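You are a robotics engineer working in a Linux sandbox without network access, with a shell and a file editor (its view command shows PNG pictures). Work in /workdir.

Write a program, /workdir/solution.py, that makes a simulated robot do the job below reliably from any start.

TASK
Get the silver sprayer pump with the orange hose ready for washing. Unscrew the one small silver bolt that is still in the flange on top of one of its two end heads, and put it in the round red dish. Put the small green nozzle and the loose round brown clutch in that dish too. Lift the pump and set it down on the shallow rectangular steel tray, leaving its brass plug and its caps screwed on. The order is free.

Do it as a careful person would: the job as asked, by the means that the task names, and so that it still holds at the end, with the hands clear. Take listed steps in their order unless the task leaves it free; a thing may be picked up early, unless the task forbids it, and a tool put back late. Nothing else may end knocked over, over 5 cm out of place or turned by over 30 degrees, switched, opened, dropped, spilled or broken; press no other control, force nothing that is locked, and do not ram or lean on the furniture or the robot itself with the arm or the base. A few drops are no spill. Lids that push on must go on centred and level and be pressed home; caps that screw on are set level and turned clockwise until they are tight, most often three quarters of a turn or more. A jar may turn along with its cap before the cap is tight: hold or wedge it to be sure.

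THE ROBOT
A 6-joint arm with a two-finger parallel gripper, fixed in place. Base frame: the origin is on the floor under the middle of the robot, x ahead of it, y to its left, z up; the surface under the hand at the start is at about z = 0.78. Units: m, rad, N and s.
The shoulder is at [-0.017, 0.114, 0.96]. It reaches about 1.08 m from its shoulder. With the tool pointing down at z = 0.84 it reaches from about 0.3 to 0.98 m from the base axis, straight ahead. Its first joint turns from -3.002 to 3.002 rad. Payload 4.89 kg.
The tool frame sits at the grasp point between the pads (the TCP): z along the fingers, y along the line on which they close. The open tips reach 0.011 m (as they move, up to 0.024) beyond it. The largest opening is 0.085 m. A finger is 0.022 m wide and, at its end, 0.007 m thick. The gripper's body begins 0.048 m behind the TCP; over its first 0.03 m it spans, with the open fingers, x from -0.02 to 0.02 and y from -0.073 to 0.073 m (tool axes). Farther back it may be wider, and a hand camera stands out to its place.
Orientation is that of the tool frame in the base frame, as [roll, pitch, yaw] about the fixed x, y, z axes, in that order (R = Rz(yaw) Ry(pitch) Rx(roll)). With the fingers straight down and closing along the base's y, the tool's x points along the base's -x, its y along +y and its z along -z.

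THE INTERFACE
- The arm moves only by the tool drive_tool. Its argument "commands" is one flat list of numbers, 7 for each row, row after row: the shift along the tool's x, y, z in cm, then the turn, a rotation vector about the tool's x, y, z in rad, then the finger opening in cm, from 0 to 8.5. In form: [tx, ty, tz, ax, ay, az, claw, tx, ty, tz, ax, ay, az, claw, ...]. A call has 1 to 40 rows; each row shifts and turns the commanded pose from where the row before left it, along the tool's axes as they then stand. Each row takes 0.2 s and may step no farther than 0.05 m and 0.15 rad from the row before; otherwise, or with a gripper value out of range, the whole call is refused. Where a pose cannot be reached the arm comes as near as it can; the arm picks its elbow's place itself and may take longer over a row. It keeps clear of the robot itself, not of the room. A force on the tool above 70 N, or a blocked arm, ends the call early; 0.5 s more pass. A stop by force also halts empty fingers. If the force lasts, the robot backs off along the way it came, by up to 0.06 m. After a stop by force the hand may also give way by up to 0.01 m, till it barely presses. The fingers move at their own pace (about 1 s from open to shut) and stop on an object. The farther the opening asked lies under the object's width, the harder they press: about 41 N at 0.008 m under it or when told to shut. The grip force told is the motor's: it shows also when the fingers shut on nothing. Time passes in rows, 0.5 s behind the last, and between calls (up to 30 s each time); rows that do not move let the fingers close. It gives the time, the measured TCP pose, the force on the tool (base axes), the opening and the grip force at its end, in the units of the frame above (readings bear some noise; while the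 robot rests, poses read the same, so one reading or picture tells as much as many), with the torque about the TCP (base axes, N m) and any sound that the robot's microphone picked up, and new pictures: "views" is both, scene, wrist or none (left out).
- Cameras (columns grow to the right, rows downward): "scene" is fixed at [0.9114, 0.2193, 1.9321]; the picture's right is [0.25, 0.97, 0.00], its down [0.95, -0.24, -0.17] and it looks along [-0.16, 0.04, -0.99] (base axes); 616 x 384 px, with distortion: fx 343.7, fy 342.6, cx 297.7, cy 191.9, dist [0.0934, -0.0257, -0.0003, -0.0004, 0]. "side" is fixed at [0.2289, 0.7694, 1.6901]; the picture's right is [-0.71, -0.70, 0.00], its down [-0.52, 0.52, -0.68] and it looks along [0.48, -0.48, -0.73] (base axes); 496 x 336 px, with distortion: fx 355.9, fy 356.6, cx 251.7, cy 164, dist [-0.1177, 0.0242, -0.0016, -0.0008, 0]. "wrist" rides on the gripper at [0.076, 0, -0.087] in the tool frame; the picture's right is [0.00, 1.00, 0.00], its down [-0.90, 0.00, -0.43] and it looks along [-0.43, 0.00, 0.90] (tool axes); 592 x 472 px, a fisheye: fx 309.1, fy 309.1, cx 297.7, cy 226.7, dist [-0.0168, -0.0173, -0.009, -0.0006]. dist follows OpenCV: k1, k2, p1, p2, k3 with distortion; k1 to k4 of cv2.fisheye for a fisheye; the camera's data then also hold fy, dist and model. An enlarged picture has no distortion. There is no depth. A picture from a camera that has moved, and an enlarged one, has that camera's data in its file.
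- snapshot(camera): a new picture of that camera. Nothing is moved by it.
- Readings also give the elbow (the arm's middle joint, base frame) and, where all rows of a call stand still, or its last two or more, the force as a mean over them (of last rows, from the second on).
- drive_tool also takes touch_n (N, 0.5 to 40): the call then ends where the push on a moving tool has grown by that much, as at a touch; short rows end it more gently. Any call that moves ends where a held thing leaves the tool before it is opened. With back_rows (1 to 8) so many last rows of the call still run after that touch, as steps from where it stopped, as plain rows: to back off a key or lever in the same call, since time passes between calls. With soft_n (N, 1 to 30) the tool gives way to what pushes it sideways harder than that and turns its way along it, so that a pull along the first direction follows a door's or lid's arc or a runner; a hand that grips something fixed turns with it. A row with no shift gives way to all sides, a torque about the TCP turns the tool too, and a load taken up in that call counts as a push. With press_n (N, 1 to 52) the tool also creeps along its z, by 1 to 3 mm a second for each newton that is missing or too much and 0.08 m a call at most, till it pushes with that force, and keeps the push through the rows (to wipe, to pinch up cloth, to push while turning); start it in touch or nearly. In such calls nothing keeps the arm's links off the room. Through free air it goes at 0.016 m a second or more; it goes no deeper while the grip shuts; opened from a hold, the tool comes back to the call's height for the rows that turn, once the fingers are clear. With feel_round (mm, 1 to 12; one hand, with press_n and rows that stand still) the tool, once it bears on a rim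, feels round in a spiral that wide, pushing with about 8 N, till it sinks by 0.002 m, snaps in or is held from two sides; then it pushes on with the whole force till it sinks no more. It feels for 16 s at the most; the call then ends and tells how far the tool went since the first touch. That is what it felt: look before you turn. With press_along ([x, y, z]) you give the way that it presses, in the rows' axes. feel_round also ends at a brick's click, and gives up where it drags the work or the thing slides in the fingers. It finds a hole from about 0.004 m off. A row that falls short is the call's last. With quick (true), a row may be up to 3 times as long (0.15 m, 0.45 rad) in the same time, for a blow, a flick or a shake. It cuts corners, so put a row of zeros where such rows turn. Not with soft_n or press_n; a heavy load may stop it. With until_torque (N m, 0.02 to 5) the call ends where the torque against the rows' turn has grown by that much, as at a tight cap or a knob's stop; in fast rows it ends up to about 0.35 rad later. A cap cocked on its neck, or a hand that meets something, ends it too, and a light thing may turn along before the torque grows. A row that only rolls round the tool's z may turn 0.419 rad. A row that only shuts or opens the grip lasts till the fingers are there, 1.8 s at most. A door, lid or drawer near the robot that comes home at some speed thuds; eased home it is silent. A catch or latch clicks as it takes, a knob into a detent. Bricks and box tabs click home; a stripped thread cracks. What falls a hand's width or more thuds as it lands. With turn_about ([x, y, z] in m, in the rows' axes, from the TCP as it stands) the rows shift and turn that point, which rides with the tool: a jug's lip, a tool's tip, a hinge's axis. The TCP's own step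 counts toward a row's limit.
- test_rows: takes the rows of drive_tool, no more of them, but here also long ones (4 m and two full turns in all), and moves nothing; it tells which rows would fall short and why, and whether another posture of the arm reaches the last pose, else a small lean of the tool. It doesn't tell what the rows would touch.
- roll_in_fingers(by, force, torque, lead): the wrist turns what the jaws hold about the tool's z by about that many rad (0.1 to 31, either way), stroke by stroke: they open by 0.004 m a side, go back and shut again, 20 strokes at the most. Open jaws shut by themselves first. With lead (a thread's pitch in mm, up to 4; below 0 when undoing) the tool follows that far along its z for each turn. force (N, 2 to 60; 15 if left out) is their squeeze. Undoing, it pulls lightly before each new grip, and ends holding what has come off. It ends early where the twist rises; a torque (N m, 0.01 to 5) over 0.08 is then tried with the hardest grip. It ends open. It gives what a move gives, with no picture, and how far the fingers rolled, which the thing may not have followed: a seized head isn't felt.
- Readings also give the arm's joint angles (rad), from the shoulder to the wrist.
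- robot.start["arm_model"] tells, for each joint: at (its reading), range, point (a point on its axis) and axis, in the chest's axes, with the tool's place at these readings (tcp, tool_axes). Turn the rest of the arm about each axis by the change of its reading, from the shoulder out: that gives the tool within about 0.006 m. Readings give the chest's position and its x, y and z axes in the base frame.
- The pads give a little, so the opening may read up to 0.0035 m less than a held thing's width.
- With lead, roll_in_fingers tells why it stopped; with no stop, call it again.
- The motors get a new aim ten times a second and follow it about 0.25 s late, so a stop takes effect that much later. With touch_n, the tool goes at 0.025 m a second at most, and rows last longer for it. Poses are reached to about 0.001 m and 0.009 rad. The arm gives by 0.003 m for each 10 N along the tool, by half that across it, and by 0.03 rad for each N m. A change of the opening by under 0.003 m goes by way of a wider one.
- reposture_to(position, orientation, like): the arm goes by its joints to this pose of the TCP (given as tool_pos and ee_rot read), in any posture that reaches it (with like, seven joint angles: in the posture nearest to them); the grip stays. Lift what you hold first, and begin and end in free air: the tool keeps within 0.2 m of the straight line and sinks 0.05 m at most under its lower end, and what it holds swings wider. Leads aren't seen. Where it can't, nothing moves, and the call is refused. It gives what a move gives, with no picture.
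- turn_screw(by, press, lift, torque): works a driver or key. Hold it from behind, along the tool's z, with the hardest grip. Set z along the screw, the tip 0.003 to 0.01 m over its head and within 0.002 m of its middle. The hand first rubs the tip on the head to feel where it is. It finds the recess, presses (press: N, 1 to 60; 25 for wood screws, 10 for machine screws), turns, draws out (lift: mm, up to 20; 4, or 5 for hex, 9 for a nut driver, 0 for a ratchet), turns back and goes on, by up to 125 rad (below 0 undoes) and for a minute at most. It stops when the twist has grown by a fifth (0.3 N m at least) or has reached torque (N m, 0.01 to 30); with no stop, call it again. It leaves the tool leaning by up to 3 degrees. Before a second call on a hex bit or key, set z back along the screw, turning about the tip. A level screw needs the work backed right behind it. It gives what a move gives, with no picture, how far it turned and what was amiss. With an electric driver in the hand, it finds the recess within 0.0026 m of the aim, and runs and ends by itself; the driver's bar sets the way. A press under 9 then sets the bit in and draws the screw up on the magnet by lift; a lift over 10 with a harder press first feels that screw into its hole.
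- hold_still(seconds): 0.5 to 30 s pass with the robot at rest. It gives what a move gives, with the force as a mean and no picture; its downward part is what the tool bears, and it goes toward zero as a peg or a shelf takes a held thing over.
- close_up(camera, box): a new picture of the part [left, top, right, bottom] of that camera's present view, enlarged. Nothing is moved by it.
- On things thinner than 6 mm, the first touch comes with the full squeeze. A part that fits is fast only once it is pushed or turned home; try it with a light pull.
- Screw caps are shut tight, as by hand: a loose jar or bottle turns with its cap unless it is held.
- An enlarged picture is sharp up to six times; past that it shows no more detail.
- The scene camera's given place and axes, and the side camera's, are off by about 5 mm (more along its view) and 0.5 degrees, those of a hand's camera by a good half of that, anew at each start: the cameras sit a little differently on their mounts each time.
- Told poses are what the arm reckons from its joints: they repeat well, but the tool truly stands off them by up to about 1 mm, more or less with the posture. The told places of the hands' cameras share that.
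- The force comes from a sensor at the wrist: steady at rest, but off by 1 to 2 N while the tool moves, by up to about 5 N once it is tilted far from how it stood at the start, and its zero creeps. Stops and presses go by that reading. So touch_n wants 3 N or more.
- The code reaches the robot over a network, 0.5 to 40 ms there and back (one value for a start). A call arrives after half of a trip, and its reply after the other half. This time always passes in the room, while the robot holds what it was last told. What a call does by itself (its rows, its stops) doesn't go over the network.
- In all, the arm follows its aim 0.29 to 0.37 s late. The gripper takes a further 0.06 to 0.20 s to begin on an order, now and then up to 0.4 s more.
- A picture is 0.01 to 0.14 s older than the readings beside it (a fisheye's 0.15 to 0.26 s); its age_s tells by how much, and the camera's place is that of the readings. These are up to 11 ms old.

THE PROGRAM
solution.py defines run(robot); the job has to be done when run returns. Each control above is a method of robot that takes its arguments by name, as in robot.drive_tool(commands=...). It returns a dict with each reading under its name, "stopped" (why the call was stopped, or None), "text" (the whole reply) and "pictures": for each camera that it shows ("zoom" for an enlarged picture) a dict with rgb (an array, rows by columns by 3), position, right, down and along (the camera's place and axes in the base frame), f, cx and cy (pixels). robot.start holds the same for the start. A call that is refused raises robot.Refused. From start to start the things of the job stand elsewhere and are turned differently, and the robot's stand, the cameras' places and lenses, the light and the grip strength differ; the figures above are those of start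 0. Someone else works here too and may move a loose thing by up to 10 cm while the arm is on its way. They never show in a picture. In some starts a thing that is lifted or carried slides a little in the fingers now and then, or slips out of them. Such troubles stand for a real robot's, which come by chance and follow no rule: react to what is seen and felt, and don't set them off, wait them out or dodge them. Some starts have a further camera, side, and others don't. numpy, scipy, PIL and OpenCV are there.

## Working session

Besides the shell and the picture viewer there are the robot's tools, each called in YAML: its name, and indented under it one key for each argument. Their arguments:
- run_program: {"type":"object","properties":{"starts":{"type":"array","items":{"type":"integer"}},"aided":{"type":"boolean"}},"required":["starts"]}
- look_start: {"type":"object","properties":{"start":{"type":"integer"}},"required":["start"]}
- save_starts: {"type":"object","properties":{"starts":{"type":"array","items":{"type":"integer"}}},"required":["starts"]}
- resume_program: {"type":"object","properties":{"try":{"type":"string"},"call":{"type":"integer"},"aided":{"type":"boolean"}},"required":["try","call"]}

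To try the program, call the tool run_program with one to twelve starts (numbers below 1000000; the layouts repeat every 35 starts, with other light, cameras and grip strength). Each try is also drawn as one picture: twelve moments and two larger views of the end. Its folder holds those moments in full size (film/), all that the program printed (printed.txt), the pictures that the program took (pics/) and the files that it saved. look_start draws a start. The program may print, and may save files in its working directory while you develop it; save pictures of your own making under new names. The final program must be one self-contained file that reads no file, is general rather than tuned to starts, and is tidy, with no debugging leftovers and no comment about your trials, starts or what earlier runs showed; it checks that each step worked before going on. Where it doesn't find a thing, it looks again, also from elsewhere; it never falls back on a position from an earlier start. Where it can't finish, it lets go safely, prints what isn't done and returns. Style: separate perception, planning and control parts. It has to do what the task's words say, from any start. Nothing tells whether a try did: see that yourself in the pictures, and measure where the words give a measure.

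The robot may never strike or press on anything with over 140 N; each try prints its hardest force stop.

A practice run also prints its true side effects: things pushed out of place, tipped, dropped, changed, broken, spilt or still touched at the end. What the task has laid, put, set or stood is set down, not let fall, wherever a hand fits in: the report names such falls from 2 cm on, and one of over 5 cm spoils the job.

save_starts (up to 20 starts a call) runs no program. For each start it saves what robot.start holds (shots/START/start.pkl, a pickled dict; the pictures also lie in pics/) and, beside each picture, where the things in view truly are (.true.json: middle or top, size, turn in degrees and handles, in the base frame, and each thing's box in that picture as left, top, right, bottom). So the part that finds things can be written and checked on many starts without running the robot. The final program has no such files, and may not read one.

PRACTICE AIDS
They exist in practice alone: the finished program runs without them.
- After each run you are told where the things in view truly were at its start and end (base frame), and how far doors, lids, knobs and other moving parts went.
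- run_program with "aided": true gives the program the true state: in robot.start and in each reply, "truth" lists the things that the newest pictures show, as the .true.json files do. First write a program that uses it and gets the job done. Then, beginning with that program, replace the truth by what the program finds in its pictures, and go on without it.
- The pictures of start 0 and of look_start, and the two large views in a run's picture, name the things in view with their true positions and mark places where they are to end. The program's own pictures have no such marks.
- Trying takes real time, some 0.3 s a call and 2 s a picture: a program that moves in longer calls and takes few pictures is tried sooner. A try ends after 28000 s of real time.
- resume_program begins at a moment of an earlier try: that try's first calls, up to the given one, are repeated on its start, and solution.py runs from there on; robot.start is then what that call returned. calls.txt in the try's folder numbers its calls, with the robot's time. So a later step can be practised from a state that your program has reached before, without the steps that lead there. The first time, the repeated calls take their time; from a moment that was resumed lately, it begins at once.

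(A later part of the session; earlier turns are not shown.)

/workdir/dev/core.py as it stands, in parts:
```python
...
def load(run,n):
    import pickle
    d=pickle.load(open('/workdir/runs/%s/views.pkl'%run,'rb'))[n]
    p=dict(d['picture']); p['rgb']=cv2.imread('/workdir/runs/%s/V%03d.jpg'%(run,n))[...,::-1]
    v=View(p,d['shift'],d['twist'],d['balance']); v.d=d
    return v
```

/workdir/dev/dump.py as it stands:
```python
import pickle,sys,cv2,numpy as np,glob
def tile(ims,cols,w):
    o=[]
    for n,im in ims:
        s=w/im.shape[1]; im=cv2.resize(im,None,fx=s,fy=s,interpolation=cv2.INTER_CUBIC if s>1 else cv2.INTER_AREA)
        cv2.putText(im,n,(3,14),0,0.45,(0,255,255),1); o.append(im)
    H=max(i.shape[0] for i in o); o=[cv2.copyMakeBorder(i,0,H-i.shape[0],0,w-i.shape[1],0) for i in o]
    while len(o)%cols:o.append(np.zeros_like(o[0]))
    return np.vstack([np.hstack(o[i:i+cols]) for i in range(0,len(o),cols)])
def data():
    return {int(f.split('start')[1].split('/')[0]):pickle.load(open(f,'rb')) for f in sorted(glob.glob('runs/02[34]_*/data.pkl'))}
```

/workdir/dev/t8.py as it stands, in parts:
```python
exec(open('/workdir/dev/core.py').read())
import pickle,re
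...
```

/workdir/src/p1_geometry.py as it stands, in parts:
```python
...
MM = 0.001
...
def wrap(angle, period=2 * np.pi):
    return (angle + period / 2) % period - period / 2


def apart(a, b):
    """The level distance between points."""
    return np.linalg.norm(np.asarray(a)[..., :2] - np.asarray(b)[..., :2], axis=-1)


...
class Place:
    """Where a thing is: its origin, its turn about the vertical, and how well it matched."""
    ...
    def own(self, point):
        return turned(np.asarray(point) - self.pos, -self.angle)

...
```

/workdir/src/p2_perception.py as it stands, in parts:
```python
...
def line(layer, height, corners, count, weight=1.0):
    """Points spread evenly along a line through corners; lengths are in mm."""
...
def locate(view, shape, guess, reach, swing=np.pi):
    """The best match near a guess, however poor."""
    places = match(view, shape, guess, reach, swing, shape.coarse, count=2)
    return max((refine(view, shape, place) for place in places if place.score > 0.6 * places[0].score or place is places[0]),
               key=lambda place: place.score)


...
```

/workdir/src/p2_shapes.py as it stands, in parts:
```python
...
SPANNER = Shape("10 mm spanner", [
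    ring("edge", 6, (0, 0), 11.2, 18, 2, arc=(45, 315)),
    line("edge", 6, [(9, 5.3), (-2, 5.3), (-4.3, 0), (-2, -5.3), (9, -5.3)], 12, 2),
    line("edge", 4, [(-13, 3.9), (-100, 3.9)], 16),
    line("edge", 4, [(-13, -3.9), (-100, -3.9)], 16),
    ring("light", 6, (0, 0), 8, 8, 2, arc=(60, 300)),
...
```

View /workdir/v/a.png

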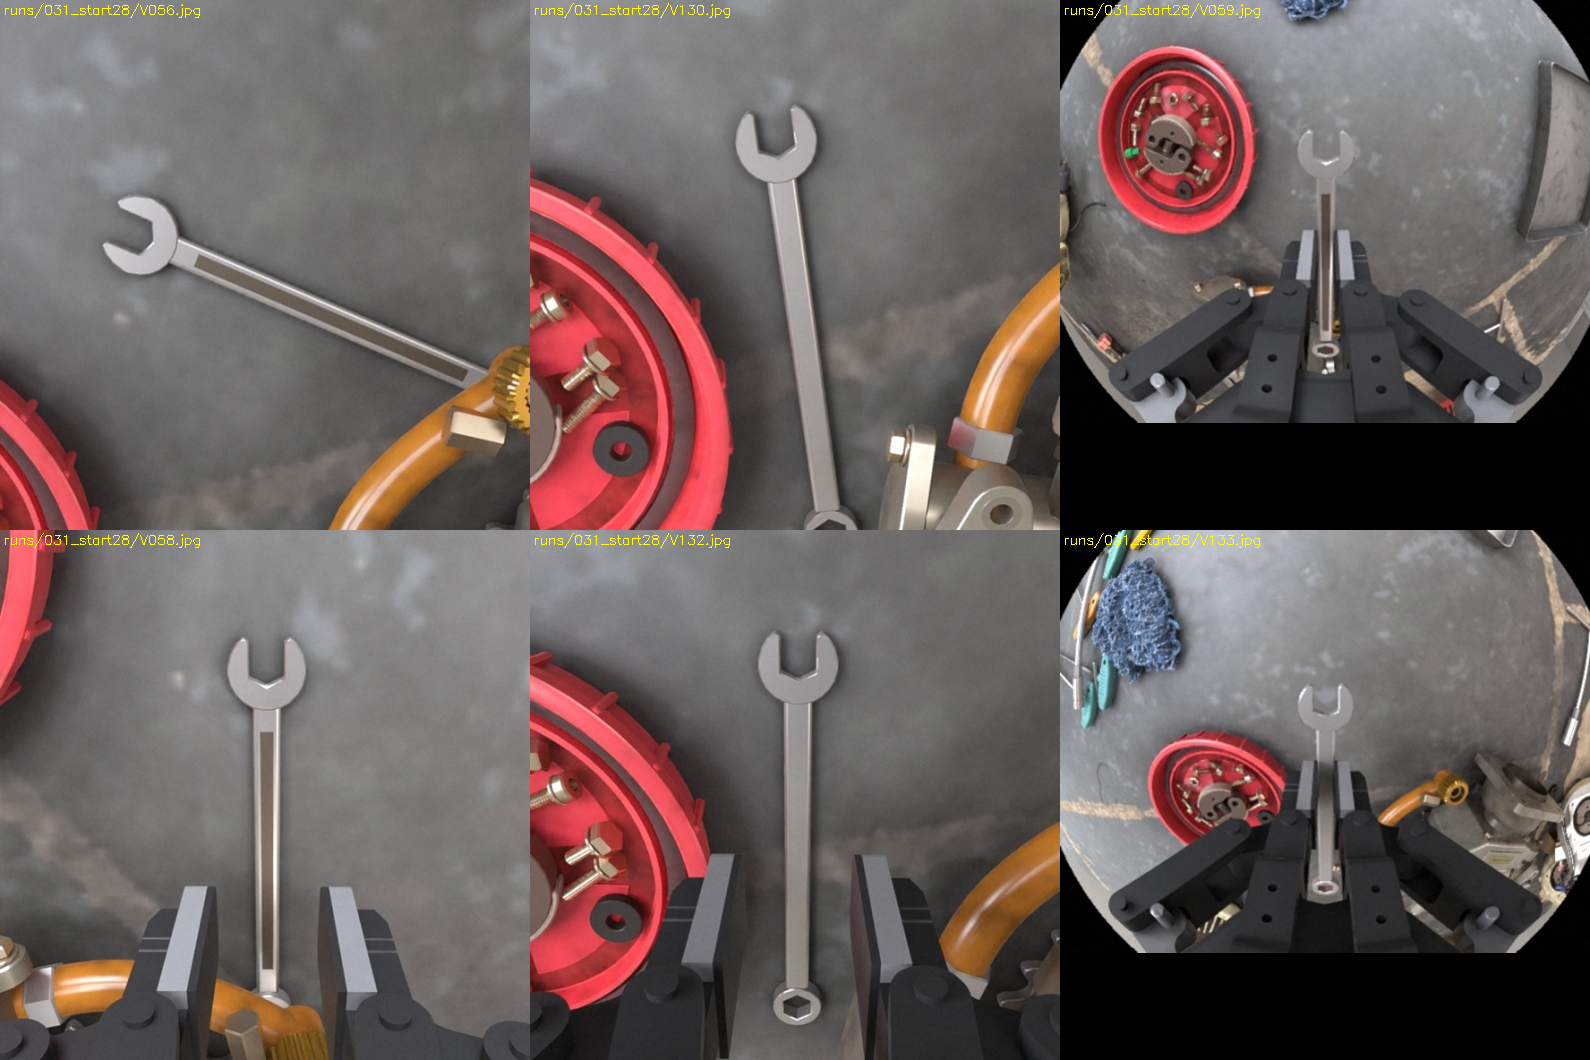

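```bash
cd /workdir; for d in runs/02[2469]_start* runs/031_start20; do [ -f $d/log.txt ] && grep -q -E "held thing left|Slipped" $d/log.txt && { echo "== $d"; grep -B3 "held thing left" $d/log.txt | grep -E "#|take ->" | cut -c1-135; }; done; ls runs/022_start28 runs/024_start28 | grep -v "^V" | tr '\n' ' '; cat runs/022_start28/printed.txt runs/024_start28/printed.txt runs/022_start20/printed.txt runs/024_start20/printed.txt | grep -i -E "slip|left the" | head
```

```text
== runs/026_start1
== runs/026_start2
== runs/026_start20
 446.0     . #184 rows 40 touch -> [911.9 247.8 864.6] F[-0.8  0.6 -0.7] Mz -0.03 w9.9 
 455.3     . #185 rows 40 touch -> [1011.8   74.5  864.5] F[ 0.1  0.9 -0.8] Mz -0.05 w9.9 
 463.9     . #186 rows 25 touch -> [1017.7   62.6  865.4] F[-0.2  0.  -0.6] Mz -0.05 w0.0 stopped in row 5: the held thing left the too
== runs/029_start20
 437.5   . #193 rows 36  -> [1036.9   23.7  863.9] F[-1.   0.3 -1.7] Mz -0.02 w0.0 stopped in row 33: the held thing left the tool; the
 474.3   . #214 rows 3  -> [782.5 475.4 858.3] F[-1.5  2.8  2.4] Mz -0.08 w79.2 
 475.9  take -> P(805.2 478.8 780.0 a7.8 s0.51) 
 475.9  . #215 rows 8  -> [782.7 475.6 860.6] F[ -0.3   0.1 -23. ] Mz -0.01 w79.2 
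 478.1  . #216 rows 27  -> [745.2 362.4 900.2] F[-0.2  0.   0.3] Mz -0.03 w0.0 stopped in row 16: the held thing left the tool; the com
== runs/031_start20
  88.8   . #59 rows 40  -> [1024.    45.1  850. ] F[-0.5  0.5 -1.8] Mz -0.06 w0.0 stopped in row 39: the held thing left the tool; the 
runs/022_start28: calls.txt film film.png pics printed.txt solution.py  runs/024_start28: calls.txt data.pkl film film.png pics printed.txt solution.py 
```

```bash
cd /workdir; awk '/> set_pump_in_tray/{p=1} p' runs/031_start20/log.txt | grep -E "#|take ->|^ *[0-9.]+ +(!|>)" | cut -c1-150 | head -90
```

```text
 473.9 > set_pump_in_tray 
 473.9  > find  tray
 473.9   . #223 rows 19  -> [478.5 240.3 999.5] F[ 0.1 -0.1 -0.4] Mz -0.03 w18.3 
 480.9  > lift_pump  P(449.8 229.3 780.0 a90.2 s0.53)
 480.9   > find  pump
 480.9    . #226 rows 13  -> [778.9 487.6 999.5] F[-0.1  0.1 -1. ] Mz -0.02 w18.3 
 485.1   > take  pump V66 P(805.8 480.1 780.0 a8.5 s0.56)
 485.1    . #229 rows 10  -> [782.6 476.3 917.6] F[-0.1 -0.3 -0.3] Mz -0.03 w85.2 
 489.6    . #231 rows 1  -> [782.6 476.2 915.4] F[ 0.3 -0.1 -0.1] Mz 0.00 w85.2 
 491.1    . #232 rows 11 touch -> [782.8 476.1 861.6] F[-0.3  0.2 -0.1] Mz -0.01 w85.2 
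 493.9    . #233 rows 9 touch -> [782.3 476.  855.2] F[0.  0.6 0.7] Mz -0.02 w85.2 stopped in row 9: the force on the tool changed by as much as was a
 496.3    . #234 rows 3  -> [783.6 477.4 857.8] F[-0.2  0.3 -0.4] Mz -0.02 w85.2 
 497.5    . #235 rows 3  -> [783.5 476.2 859. ] F[-1.3 -3.3  1.9] Mz 0.02 w79.2 
 499.6   take -> P(805.8 480.1 780.0 a8.5 s0.54) 
 499.6   . #236 rows 9  -> [785.2 476.9 863.4] F[ -0.5   0.1 -23. ] Mz -0.04 w79.2 
 502.0   . #237 rows 6 touch -> [785.1 476.1 899.5] F[  0.   -0.2 -22.8] Mz -0.02 w79.2 
 504.7   . #238 rows 16 touch -> [796.7 397.4 900. ] F[ -0.4   0.3 -22.2] Mz -0.04 w79.2 
 508.5   . #239 rows 40 touch -> [698.4 329.9 907.5] F[ 0.   0.1 -0.7] Mz -0.01 w57.6 stopped in row 26: the force on the tool changed by as much as w
 514.3   . #240 rows 20 touch -> [620.9 275.5 893.7] F[0.8 2.4 2.1] Mz -0.03 w0.0 
 518.9   . #241 rows 2  -> [620.9 275.6 893.7] F[1.9 2.1 2.7] Mz 0.01 w0.0 
 520.0  ! lift_pump Slipped('what the fingers held has slipped out')
 520.0 ! set_pump_in_tray Slipped('what the fingers held has slipped out')
 520.0 > let_go 
 520.0  > release 
 520.0   . #242 rows 3  -> [621.  275.8 893.9] F[ 0.  -1.2  3.6] Mz 0.00 w8.1 
 522.7   . #243 rows 6  -> [620.5 275.9 920.8] F[-0.3 -0.1 -1.2] Mz -0.04 w8.1 
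 524.5  . #244 rows 2  -> [620.5 275.4 990.9] F[ 0.   0.5 -1.2] Mz -0.03 w8.1 
 525.5 > set_pump_in_tray 
 525.5  > pump_is_in  P(449.8 229.3 780.0 a90.2 s0.53)
 525.5   > find  pump
 525.5    . #245 rows 12  -> [596.3 288.4 990.8] F[ 0.3  0.2 -0.8] Mz -0.01 w8.1 
 528.5    . #246 rows 3  -> [ 595.5  288.2 1000. ] F[ 0.1  0.3 -1.1] Mz -0.04 w8.1 
 529.8    . #248 rows 5  -> [695.9 317.7 999.5] F[ 0.2 -0.2 -0.8] Mz -0.02 w8.1 
 532.4  > lift_pump  P(449.8 229.3 780.0 a90.2 s0.53)
 532.4   > find  pump
 532.4    . #251 rows 3  -> [698.4 320.8 999.8] F[-0.3 -0.4 -0.6] Mz -0.02 w8.1 
 541.1   > take  pump V72 P(701.4 349.2 780.0 a56.0 s0.46)
 541.1    . #254 rows 10  -> [688.3 330.3 917.4] F[-0.1  0.6  0.3] Mz -0.01 w84.9 
 551.4    . #256 rows 1  -> [688.4 330.2 915.4] F[0.1 0.8 0.1] Mz -0.01 w84.9 
 553.1    . #257 rows 11 touch -> [688.2 330.4 861. ] F[-0.2  0.1  0.2] Mz -0.01 w84.9 
 555.9    . #258 rows 9 touch -> [688.2 330.4 855.4] F[0.  0.3 0.6] Mz -0.02 w84.9 stopped in row 9: the force on the tool changed by as much as was a
 558.2    . #259 rows 3  -> [688.1 330.2 857.5] F[ 0.   0.6 -0.1] Mz -0.02 w84.9 
 559.4    . #260 rows 3  -> [688.9 329.5 858.2] F[4.2 1.1 0.6] Mz 0.04 w79.2 
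 561.1   take -> P(701.4 349.2 780.0 a56.0 s0.49) 
 561.1   . #261 rows 9  -> [688.6 329.7 870.7] F[  0.2   0.6 -20.9] Mz -0.01 w79.2 
 563.5   . #262 rows 6 touch -> [689.  329.9 900.5] F[  0.    0.4 -22.8] Mz -0.02 w79.2 
 566.2   . #263 rows 6 touch -> [666.5 343.6 900.4] F[  0.2   0.3 -22.9] Mz -0.03 w79.2 
 568.0   . #264 rows 17 touch -> [637.7 301.8 901.3] F[ -0.2   0.1 -22.5] Mz -0.03 w78.9 stopped in row 13: the force on the tool changed by as much a
 571.1   . #265 rows 7 touch -> [620.3 274.9 899.4] F[  0.1   0.1 -21.9] Mz 0.00 w78.9 
 573.2   . #266 rows 2  -> [620.6 275.2 899.4] F[  0.4  -0.2 -22.1] Mz 0.00 w78.9 
 574.3  > take_pump_home  P(701.4 349.2 780.0 a56.0 s0.49) T(688.9 329.5 858.2 y56.3 l0.2) P(449.8 229.3 780.0 a90.2 s0.53)
 574.3   . #267 rows 1 touch -> [620.6 275.2 899.4] F[  0.5   0.  -22.2] Mz 0.00 w78.9 
 575.1   . #268 rows 40 touch -> [750.  365.5 900.6] F[ 0.3 -0.3 -1.1] Mz -0.03 w44.4 stopped in row 34: the force on the tool changed by as much as w
 582.5   . #269 rows 11 touch -> [794.  397.1 899.9] F[ 0.5  0.3 -0.6] Mz -0.02 w0.0 
 585.3   . #270 rows 16 touch -> [782.4 476.2 900.3] F[-0.1  0.  -0.9] Mz -0.01 w0.0 
 589.1   . #271 rows 2  -> [782.3 476.3 900.4] F[-0.1 -0.1 -0.7] Mz -0.01 w0.0 
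 590.1  ! take_pump_home Slipped('what the fingers held has slipped out')
 590.1 ! set_pump_in_tray Slipped('what the fingers held has slipped out')
 590.1 > let_go 
 590.1  > release 
 590.1   . #272 rows 3  -> [782.3 476.3 900.4] F[ 0.  -0.2 -0.6] Mz -0.01 w8.1 
 591.6   . #273 rows 6  -> [781.3 476.  930.3] F[ 0.2  0.3 -0.7] Mz -0.03 w8.1 
 593.4  . #274 rows 2  -> [781.9 476.2 999.9] F[ 0.8  0.3 -0.9] Mz -0.02 w8.1 
 594.4 > set_pump_in_tray 
 594.4  > find  tray
 594.4   . #275 rows 14  -> [ 463.7  237.1 1000. ] F[ 0.   0.6 -0.5] Mz -0.02 w8.1 
 597.9  > lift_pump  P(449.2 229.4 780.0 a90.1 s0.55)
 597.9   > find  pump
 597.9    . #278 rows 13  -> [ 754.7  492.6 1000.3] F[ 0.1  0.2 -1.1] Mz -0.02 w8.1 
 601.9   > take  pump V77 P(772.2 389.2 780.0 a30.5 s0.39)
 601.9    . #281 rows 9  -> [751.8 377.7 918.2] F[ 0.   0.9 -0.9] Mz -0.03 w85.2 
 611.8    . #283 rows 1  -> [751.7 379.8 916.2] F[ 0.2  0.5 -0.4] Mz -0.02 w85.2 
 613.3    . #284 rows 11 touch -> [751.9 379.7 862.5] F[ 0.2  0.5 -0.2] Mz -0.03 w85.2 
 616.1    . #285 rows 9 touch -> [752.  379.7 857.8] F[ 0.3 -0.1  0.5] Mz -0.01 w85.2 stopped in row 8: the force on the tool changed by as much as wa
 618.2    . #286 rows 3  -> [752.  379.6 859.8] F[-0.2  0.4 -0.2] Mz -0.01 w85.2 
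 619.5    . #287 rows 3  -> [753.  377.7 861. ] F[ 1.3 -3.8  0.3] Mz -0.07 w79.5 
 621.1   take -> P(772.2 390.8 780.0 a30.0 s0.45) 
 621.1   . #288 rows 9  -> [753.  378.  864.9] F[  0.3   0.1 -22.9] Mz -0.01 w79.5 
 623.5   . #289 rows 6 touch -> [752.7 378.  899. ] F[ -0.3   0.3 -23.1] Mz -0.03 w79.5 
 625.3   . #290 rows 5 touch -> [764.6 356.9 898.7] F[  0.    1.1 -22.7] Mz 0.00 w79.5 
 627.0   . #291 rows 34 touch -> [620.2 274.8 898.5] F[  0.2  -0.1 -22.9] Mz -0.01 w79.2 
 634.4   . #292 rows 2  -> [620.6 273.8 898.2] F[  0.1   0.5 -22.7] Mz -0.02 w79.2 
 635.4  > lower_pump  P(772.2 390.8 780.0 a30.0 s0.45) T(753.0 377.7 861.0 y29.6 l0.2) P(449.2 229.4 780.0 a90.1 s0.55)
 635.4   . #294 rows 35 touch -> [448.5 244.2 899.2] F[ -0.1   0.9 -23.2] Mz -0.02 w79.2 
 643.5   . #295 rows 2  -> [448.6 244.2 899.1] F[  0.1   0.6 -23. ] Mz -0.02 w79.2 
 644.6   . #297 rows 3  -> [447.3 245.2 898.7] F[ -0.1  -0.4 -22.5] Mz -0.02 w79.2 
 646.6   . #298 rows 26 touch -> [446.8 245.8 863.5] F[ -0.8   0.2 -20.6] Mz -0.03 w79.2 stopped in row 23: the force on the tool changed by as much a
 651.7  > release 
 651.7   . #299 rows 3  -> [447.3 245.1 862.7] F[ 0.2  0.3 -0.5] Mz -0.01 w85.2 
 652.9   . #300 rows 6  -> [447.9 245.  892.7] F[-0.4  0.  -1.1] Mz -0.03 w85.2 
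```

```bash
cd /workdir; cp -r src src_031; cat dev/ed.py; cat > /tmp/e.py <<'EOF'
exec(open('/workdir/dev/ed.py').read())
J, P, C, S = 'p5_job.py', 'p3_planning.py', 'p4_control.py', 'p2_shapes.py'
EOF
cat dev/core.py
```

```text
def sub(f,a,b,n=1):
    f='/workdir/src/'+f if '/' not in f else f
    s=open(f).read(); assert s.count(a)==n,(f,a,s.count(a)); open(f,'w').write(s.replace(a,b))
def cut(f,a,b,new):
    f='/workdir/src/'+f
    s=open(f).read(); i=s.index(a); j=s.index(b,i+1) if b else len(s); open(f,'w').write(s[:i]+new+s[j:])
exec(open('/workdir/src/p1_geometry.py').read())
exec(open('/workdir/dev/dump.py').read())
exec(open('/workdir/src/p2_perception.py').read())
exec(open('/workdir/src/p2_shapes.py').read())
def grid(view,place,z,rx,ry,res,step=10):
    xs=np.arange(rx[0],rx[1],res);ys=np.arange(ry[1],ry[0],-res)
    X,Y=np.meshgrid(xs,ys); P=place.point(np.stack([X*MM,Y*MM,0*X],-1).reshape(-1,3)); P[:,2]=z
    uv=view.project(P).reshape(*X.shape,2).astype(np.float32)
    im=cv2.remap(view.rgb[...,::-1].copy(),uv,None,cv2.INTER_CUBIC)
    if step:
        o=im.copy()
        for g in np.arange(np.ceil(rx[0]/step),rx[1]/step):
            x=int(round((g*step-rx[0])/res)); cv2.line(o,(x,0),(x,len(ys)),(0,255,255) if g%5==0 else (255,200,0),1); cv2.putText(im,'%d'%round(g*step),(x-10,26),0,0.35,(0,255,255),1)
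        for g in np.arange(np.ceil(ry[0]/step),ry[1]/step):
            y=int(round((ry[1]-g*step)/res)); cv2.line(o,(0,y),(len(xs),y),(0,255,255) if g%5==0 else (255,200,0),1); cv2.putText(im,'%d'%round(g*step),(0,y+4),0,0.35,(0,255,255),1)
        im=cv2.addWeighted(im,0.78,o,0.22,0)
    return im
def overlay(view,shape,place,scale=1,im=None):
    im=cv2.resize(view.rgb[...,::-1],None,fx=scale,fy=scale,interpolation=cv2.INTER_CUBIC) if im is None else im
    for s in shape.strokes:
        P=at_height(place.pos,0)+turned(s.points,place.angle); P[:,2]+=place.pos[2]
        for u in (view.project(P)+0.5)*scale-0.5: cv2.circle(im,(int(round(u[0]*8)),int(round(u[1]*8))),8,(0,255,0) if s.layer=='edge' else (255,0,255) if s.weight>0 else (255,128,0),-1,cv2.LINE_AA,3)
    return im
def C(pic,n): return np.array(pic['truth'][n]['centre'])
def pump_true(d):
    dy=round((C(d['hover'],'sprayer pump')[1]-0.525)/0.05)*0.05
    return Place(np.array([0.805,0.5305+dy,BENCH]),0.14)
def calibrated():
    X=pickle.load(open('/workdir/dev/cal.pkl','rb')); D=data(); out={}
    for (s,d),q in zip(D.items(),X):
        R=lambda k:Rotation.from_euler('xyz',d[k.split('_')[0]]['tool'][1]).as_matrix()
        V={k:View(d[k],R(k)@(q[3:6]+[0,0,-2.2])*MM,R(k)@q[6:9]*0.001,View(d[k.split('_')[0]]).balance) for k in d}
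        out[s]=(V,Place(pump_true(d).pos+np.array([q[0],q[1],0])*MM,0.14),d)
    return out
def tune(shape,cases,step=0.5*MM,n=6,dzs=(-4,-2,-1,0,1,2,4),blur=1*MM):
    for si,st in enumerate(shape.strokes):
        best=[]
        c=st.points.mean(0); rad=apart(st.points,c).max(); m=int(rad/step)+n+4
        for dz in dzs:
            tot=0;per=[]
            for v,P in cases:
                cen=P.point(c+[0,0,dz*MM]); pl=Plan(v,cen,m,step,blur)
                g=np.stack(np.meshgrid(np.arange(-n,n+1),np.arange(-n,n+1),0,indexing='ij'),-1)[:,:,0]*step
                pts=turned((st.points-c)[:,None,None]+g,P.angle)/step+m
                dirs=np.rint((st.across+P.angle)/np.pi*DIRECTIONS).astype(int)%DIRECTIONS
                sc=np.mean([cv2.remap(pl.layer(int(k) if st.layer=='edge' else st.layer),p[...,1].astype(np.float32),p[...,0].astype(np.float32),1) for p,k in zip(pts,dirs)],0)
                tot=tot+sc*np.sign(st.weight)
                per.append(sc[n,n])
            tot/=len(cases); i,j=np.unravel_index(np.argmax(tot-0.002*np.hypot(g[...,0],g[...,1])/MM),tot.shape)
            best.append((tot[i,j],dz,(i-n)*step/MM,(j-n)*step/MM))
            if dz==0: now=np.array(per)
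        print(si,st.layer,np.round(c*1000),'now %.2f'%now.mean(),'best %.2f dz %g du %.1f dv %.1f'%max(best))
def load(run,n):
    import pickle
    d=pickle.load(open('/workdir/runs/%s/views.pkl'%run,'rb'))[n]
    p=dict(d['picture']); p['rgb']=cv2.imread('/workdir/runs/%s/V%03d.jpg'%(run,n))[...,::-1]
    v=View(p,d['shift'],d['twist'],d['balance']); v.d=d
    return v
```

```bash
cd /workdir; cat > dev/t9.py <<'EOF'
exec(open('/workdir/dev/core.py').read())
import re,glob
JAW = replace(SPANNER, period=0.0, strokes=[s for s in SPANNER.strokes if apart(s.points,(0,0)).max()<0.02]+[line("edge", 4, [(-13, y), (-26, y)], 4, 0.5) for y in (-3.9,3.9)])
print(JAW.radius)
for f in sorted(glob.glob('runs/0[23]*/log.txt')):
    run=f.split('/')[1]; n=0
    for l in open(f):
        m=re.search(r'locate V(\d+) 10 mm spanner P\((\S+) (\S+) (\S+) a(\S+) s\S+ 0.012 0.3 -> P\((\S+) (\S+) \S+ a(\S+) s(\S+)\)',l)
        if not m: continue
        n+=1
        if n>5: break
        v=load(run,int(m[1])); pos,yaw,_=v.d['pose']
        g=Place(MM*np.array([float(m[i]) for i in (2,3,4)]),yaw+np.pi)
        p=locate(v,JAW,g,12*MM)
        old=MM*np.array([float(m[6]),float(m[7]),float(m[4])])
        h=Place(pos,yaw)
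        print(run,m[1],'guess',np.round(h.own(g.pos)[:2]*1000,1),'old',np.round(h.own(old)[:2]*1000,1),'%.1f'%np.degrees(wrap(np.radians(float(m[8]))-g.angle)),m[9],'new',np.round(h.own(p.pos)[:2]*1000,1),'%.1f %.2f'%(np.degrees(wrap(p.angle-g.angle)),p.score))
EOF
python3 dev/t9.py
```

```text
0.02468502835728572
026_start9 55 guess [-47.2  -0.7] old [-47.7  -0.4] -0.2 0.42 new [-47.7  -0.4] 0.0 0.33
026_start9 56 guess [-48.  -0.] old [-46.8  -0.9] -0.2 0.42 new [-46.8  -0.9] 0.0 0.43
029_start1 58 guess [-58.   0.] old [-57.5   0. ] 0.5 0.44 new [-57.2   0. ] 0.0 0.37
029_start1 59 guess [-57.5  -0. ] old [-57.6  -0.6] 0.2 0.75 new [-57.5  -0.6] 0.0 0.77
029_start2 51 guess [-58.  -0.] old [-58.  -0.] -0.0 0.49 new [-58.  -0.] 0.0 0.44
029_start2 52 guess [-58.   0.] old [-57.2  -0.9] 0.0 0.73 new [-57.2  -0.9] 0.0 0.76
031_start13 58 guess [-58.  -0.] old [-58.9  -0. ] 0.1 0.52 new [-59.2  -0.1] 0.0 0.50
031_start13 59 guess [-58.9  -0. ] old [-59.1  -0.2] 10.6 0.58 new [-59.2  -0.3] 0.0 0.73
031_start28 59 guess [-48.  -0.] old [-48.   -0.3] -9.8 0.37 new [-48.2  -0. ] 0.0 0.46
031_start28 60 guess [-48.   -0.4] old [-47.6  -0.8] -0.4 0.55 new [-47.5  -0.6] 0.0 0.46
031_start28 63 guess [-47.5  -0.8] old [-47.8  -0.5] -0.5 0.62 new [-48.   -0.8] 0.0 0.59
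031_start28 133 guess [-38.  -0.] old [-38.3  -0.4] -0.1 0.45 new [-38.2  -0.4] 0.0 0.46
031_start28 418 guess [-38.  -0.] old [-38.4   0.2] -0.1 0.45 new [-38.4   0.2] 0.0 0.40
```

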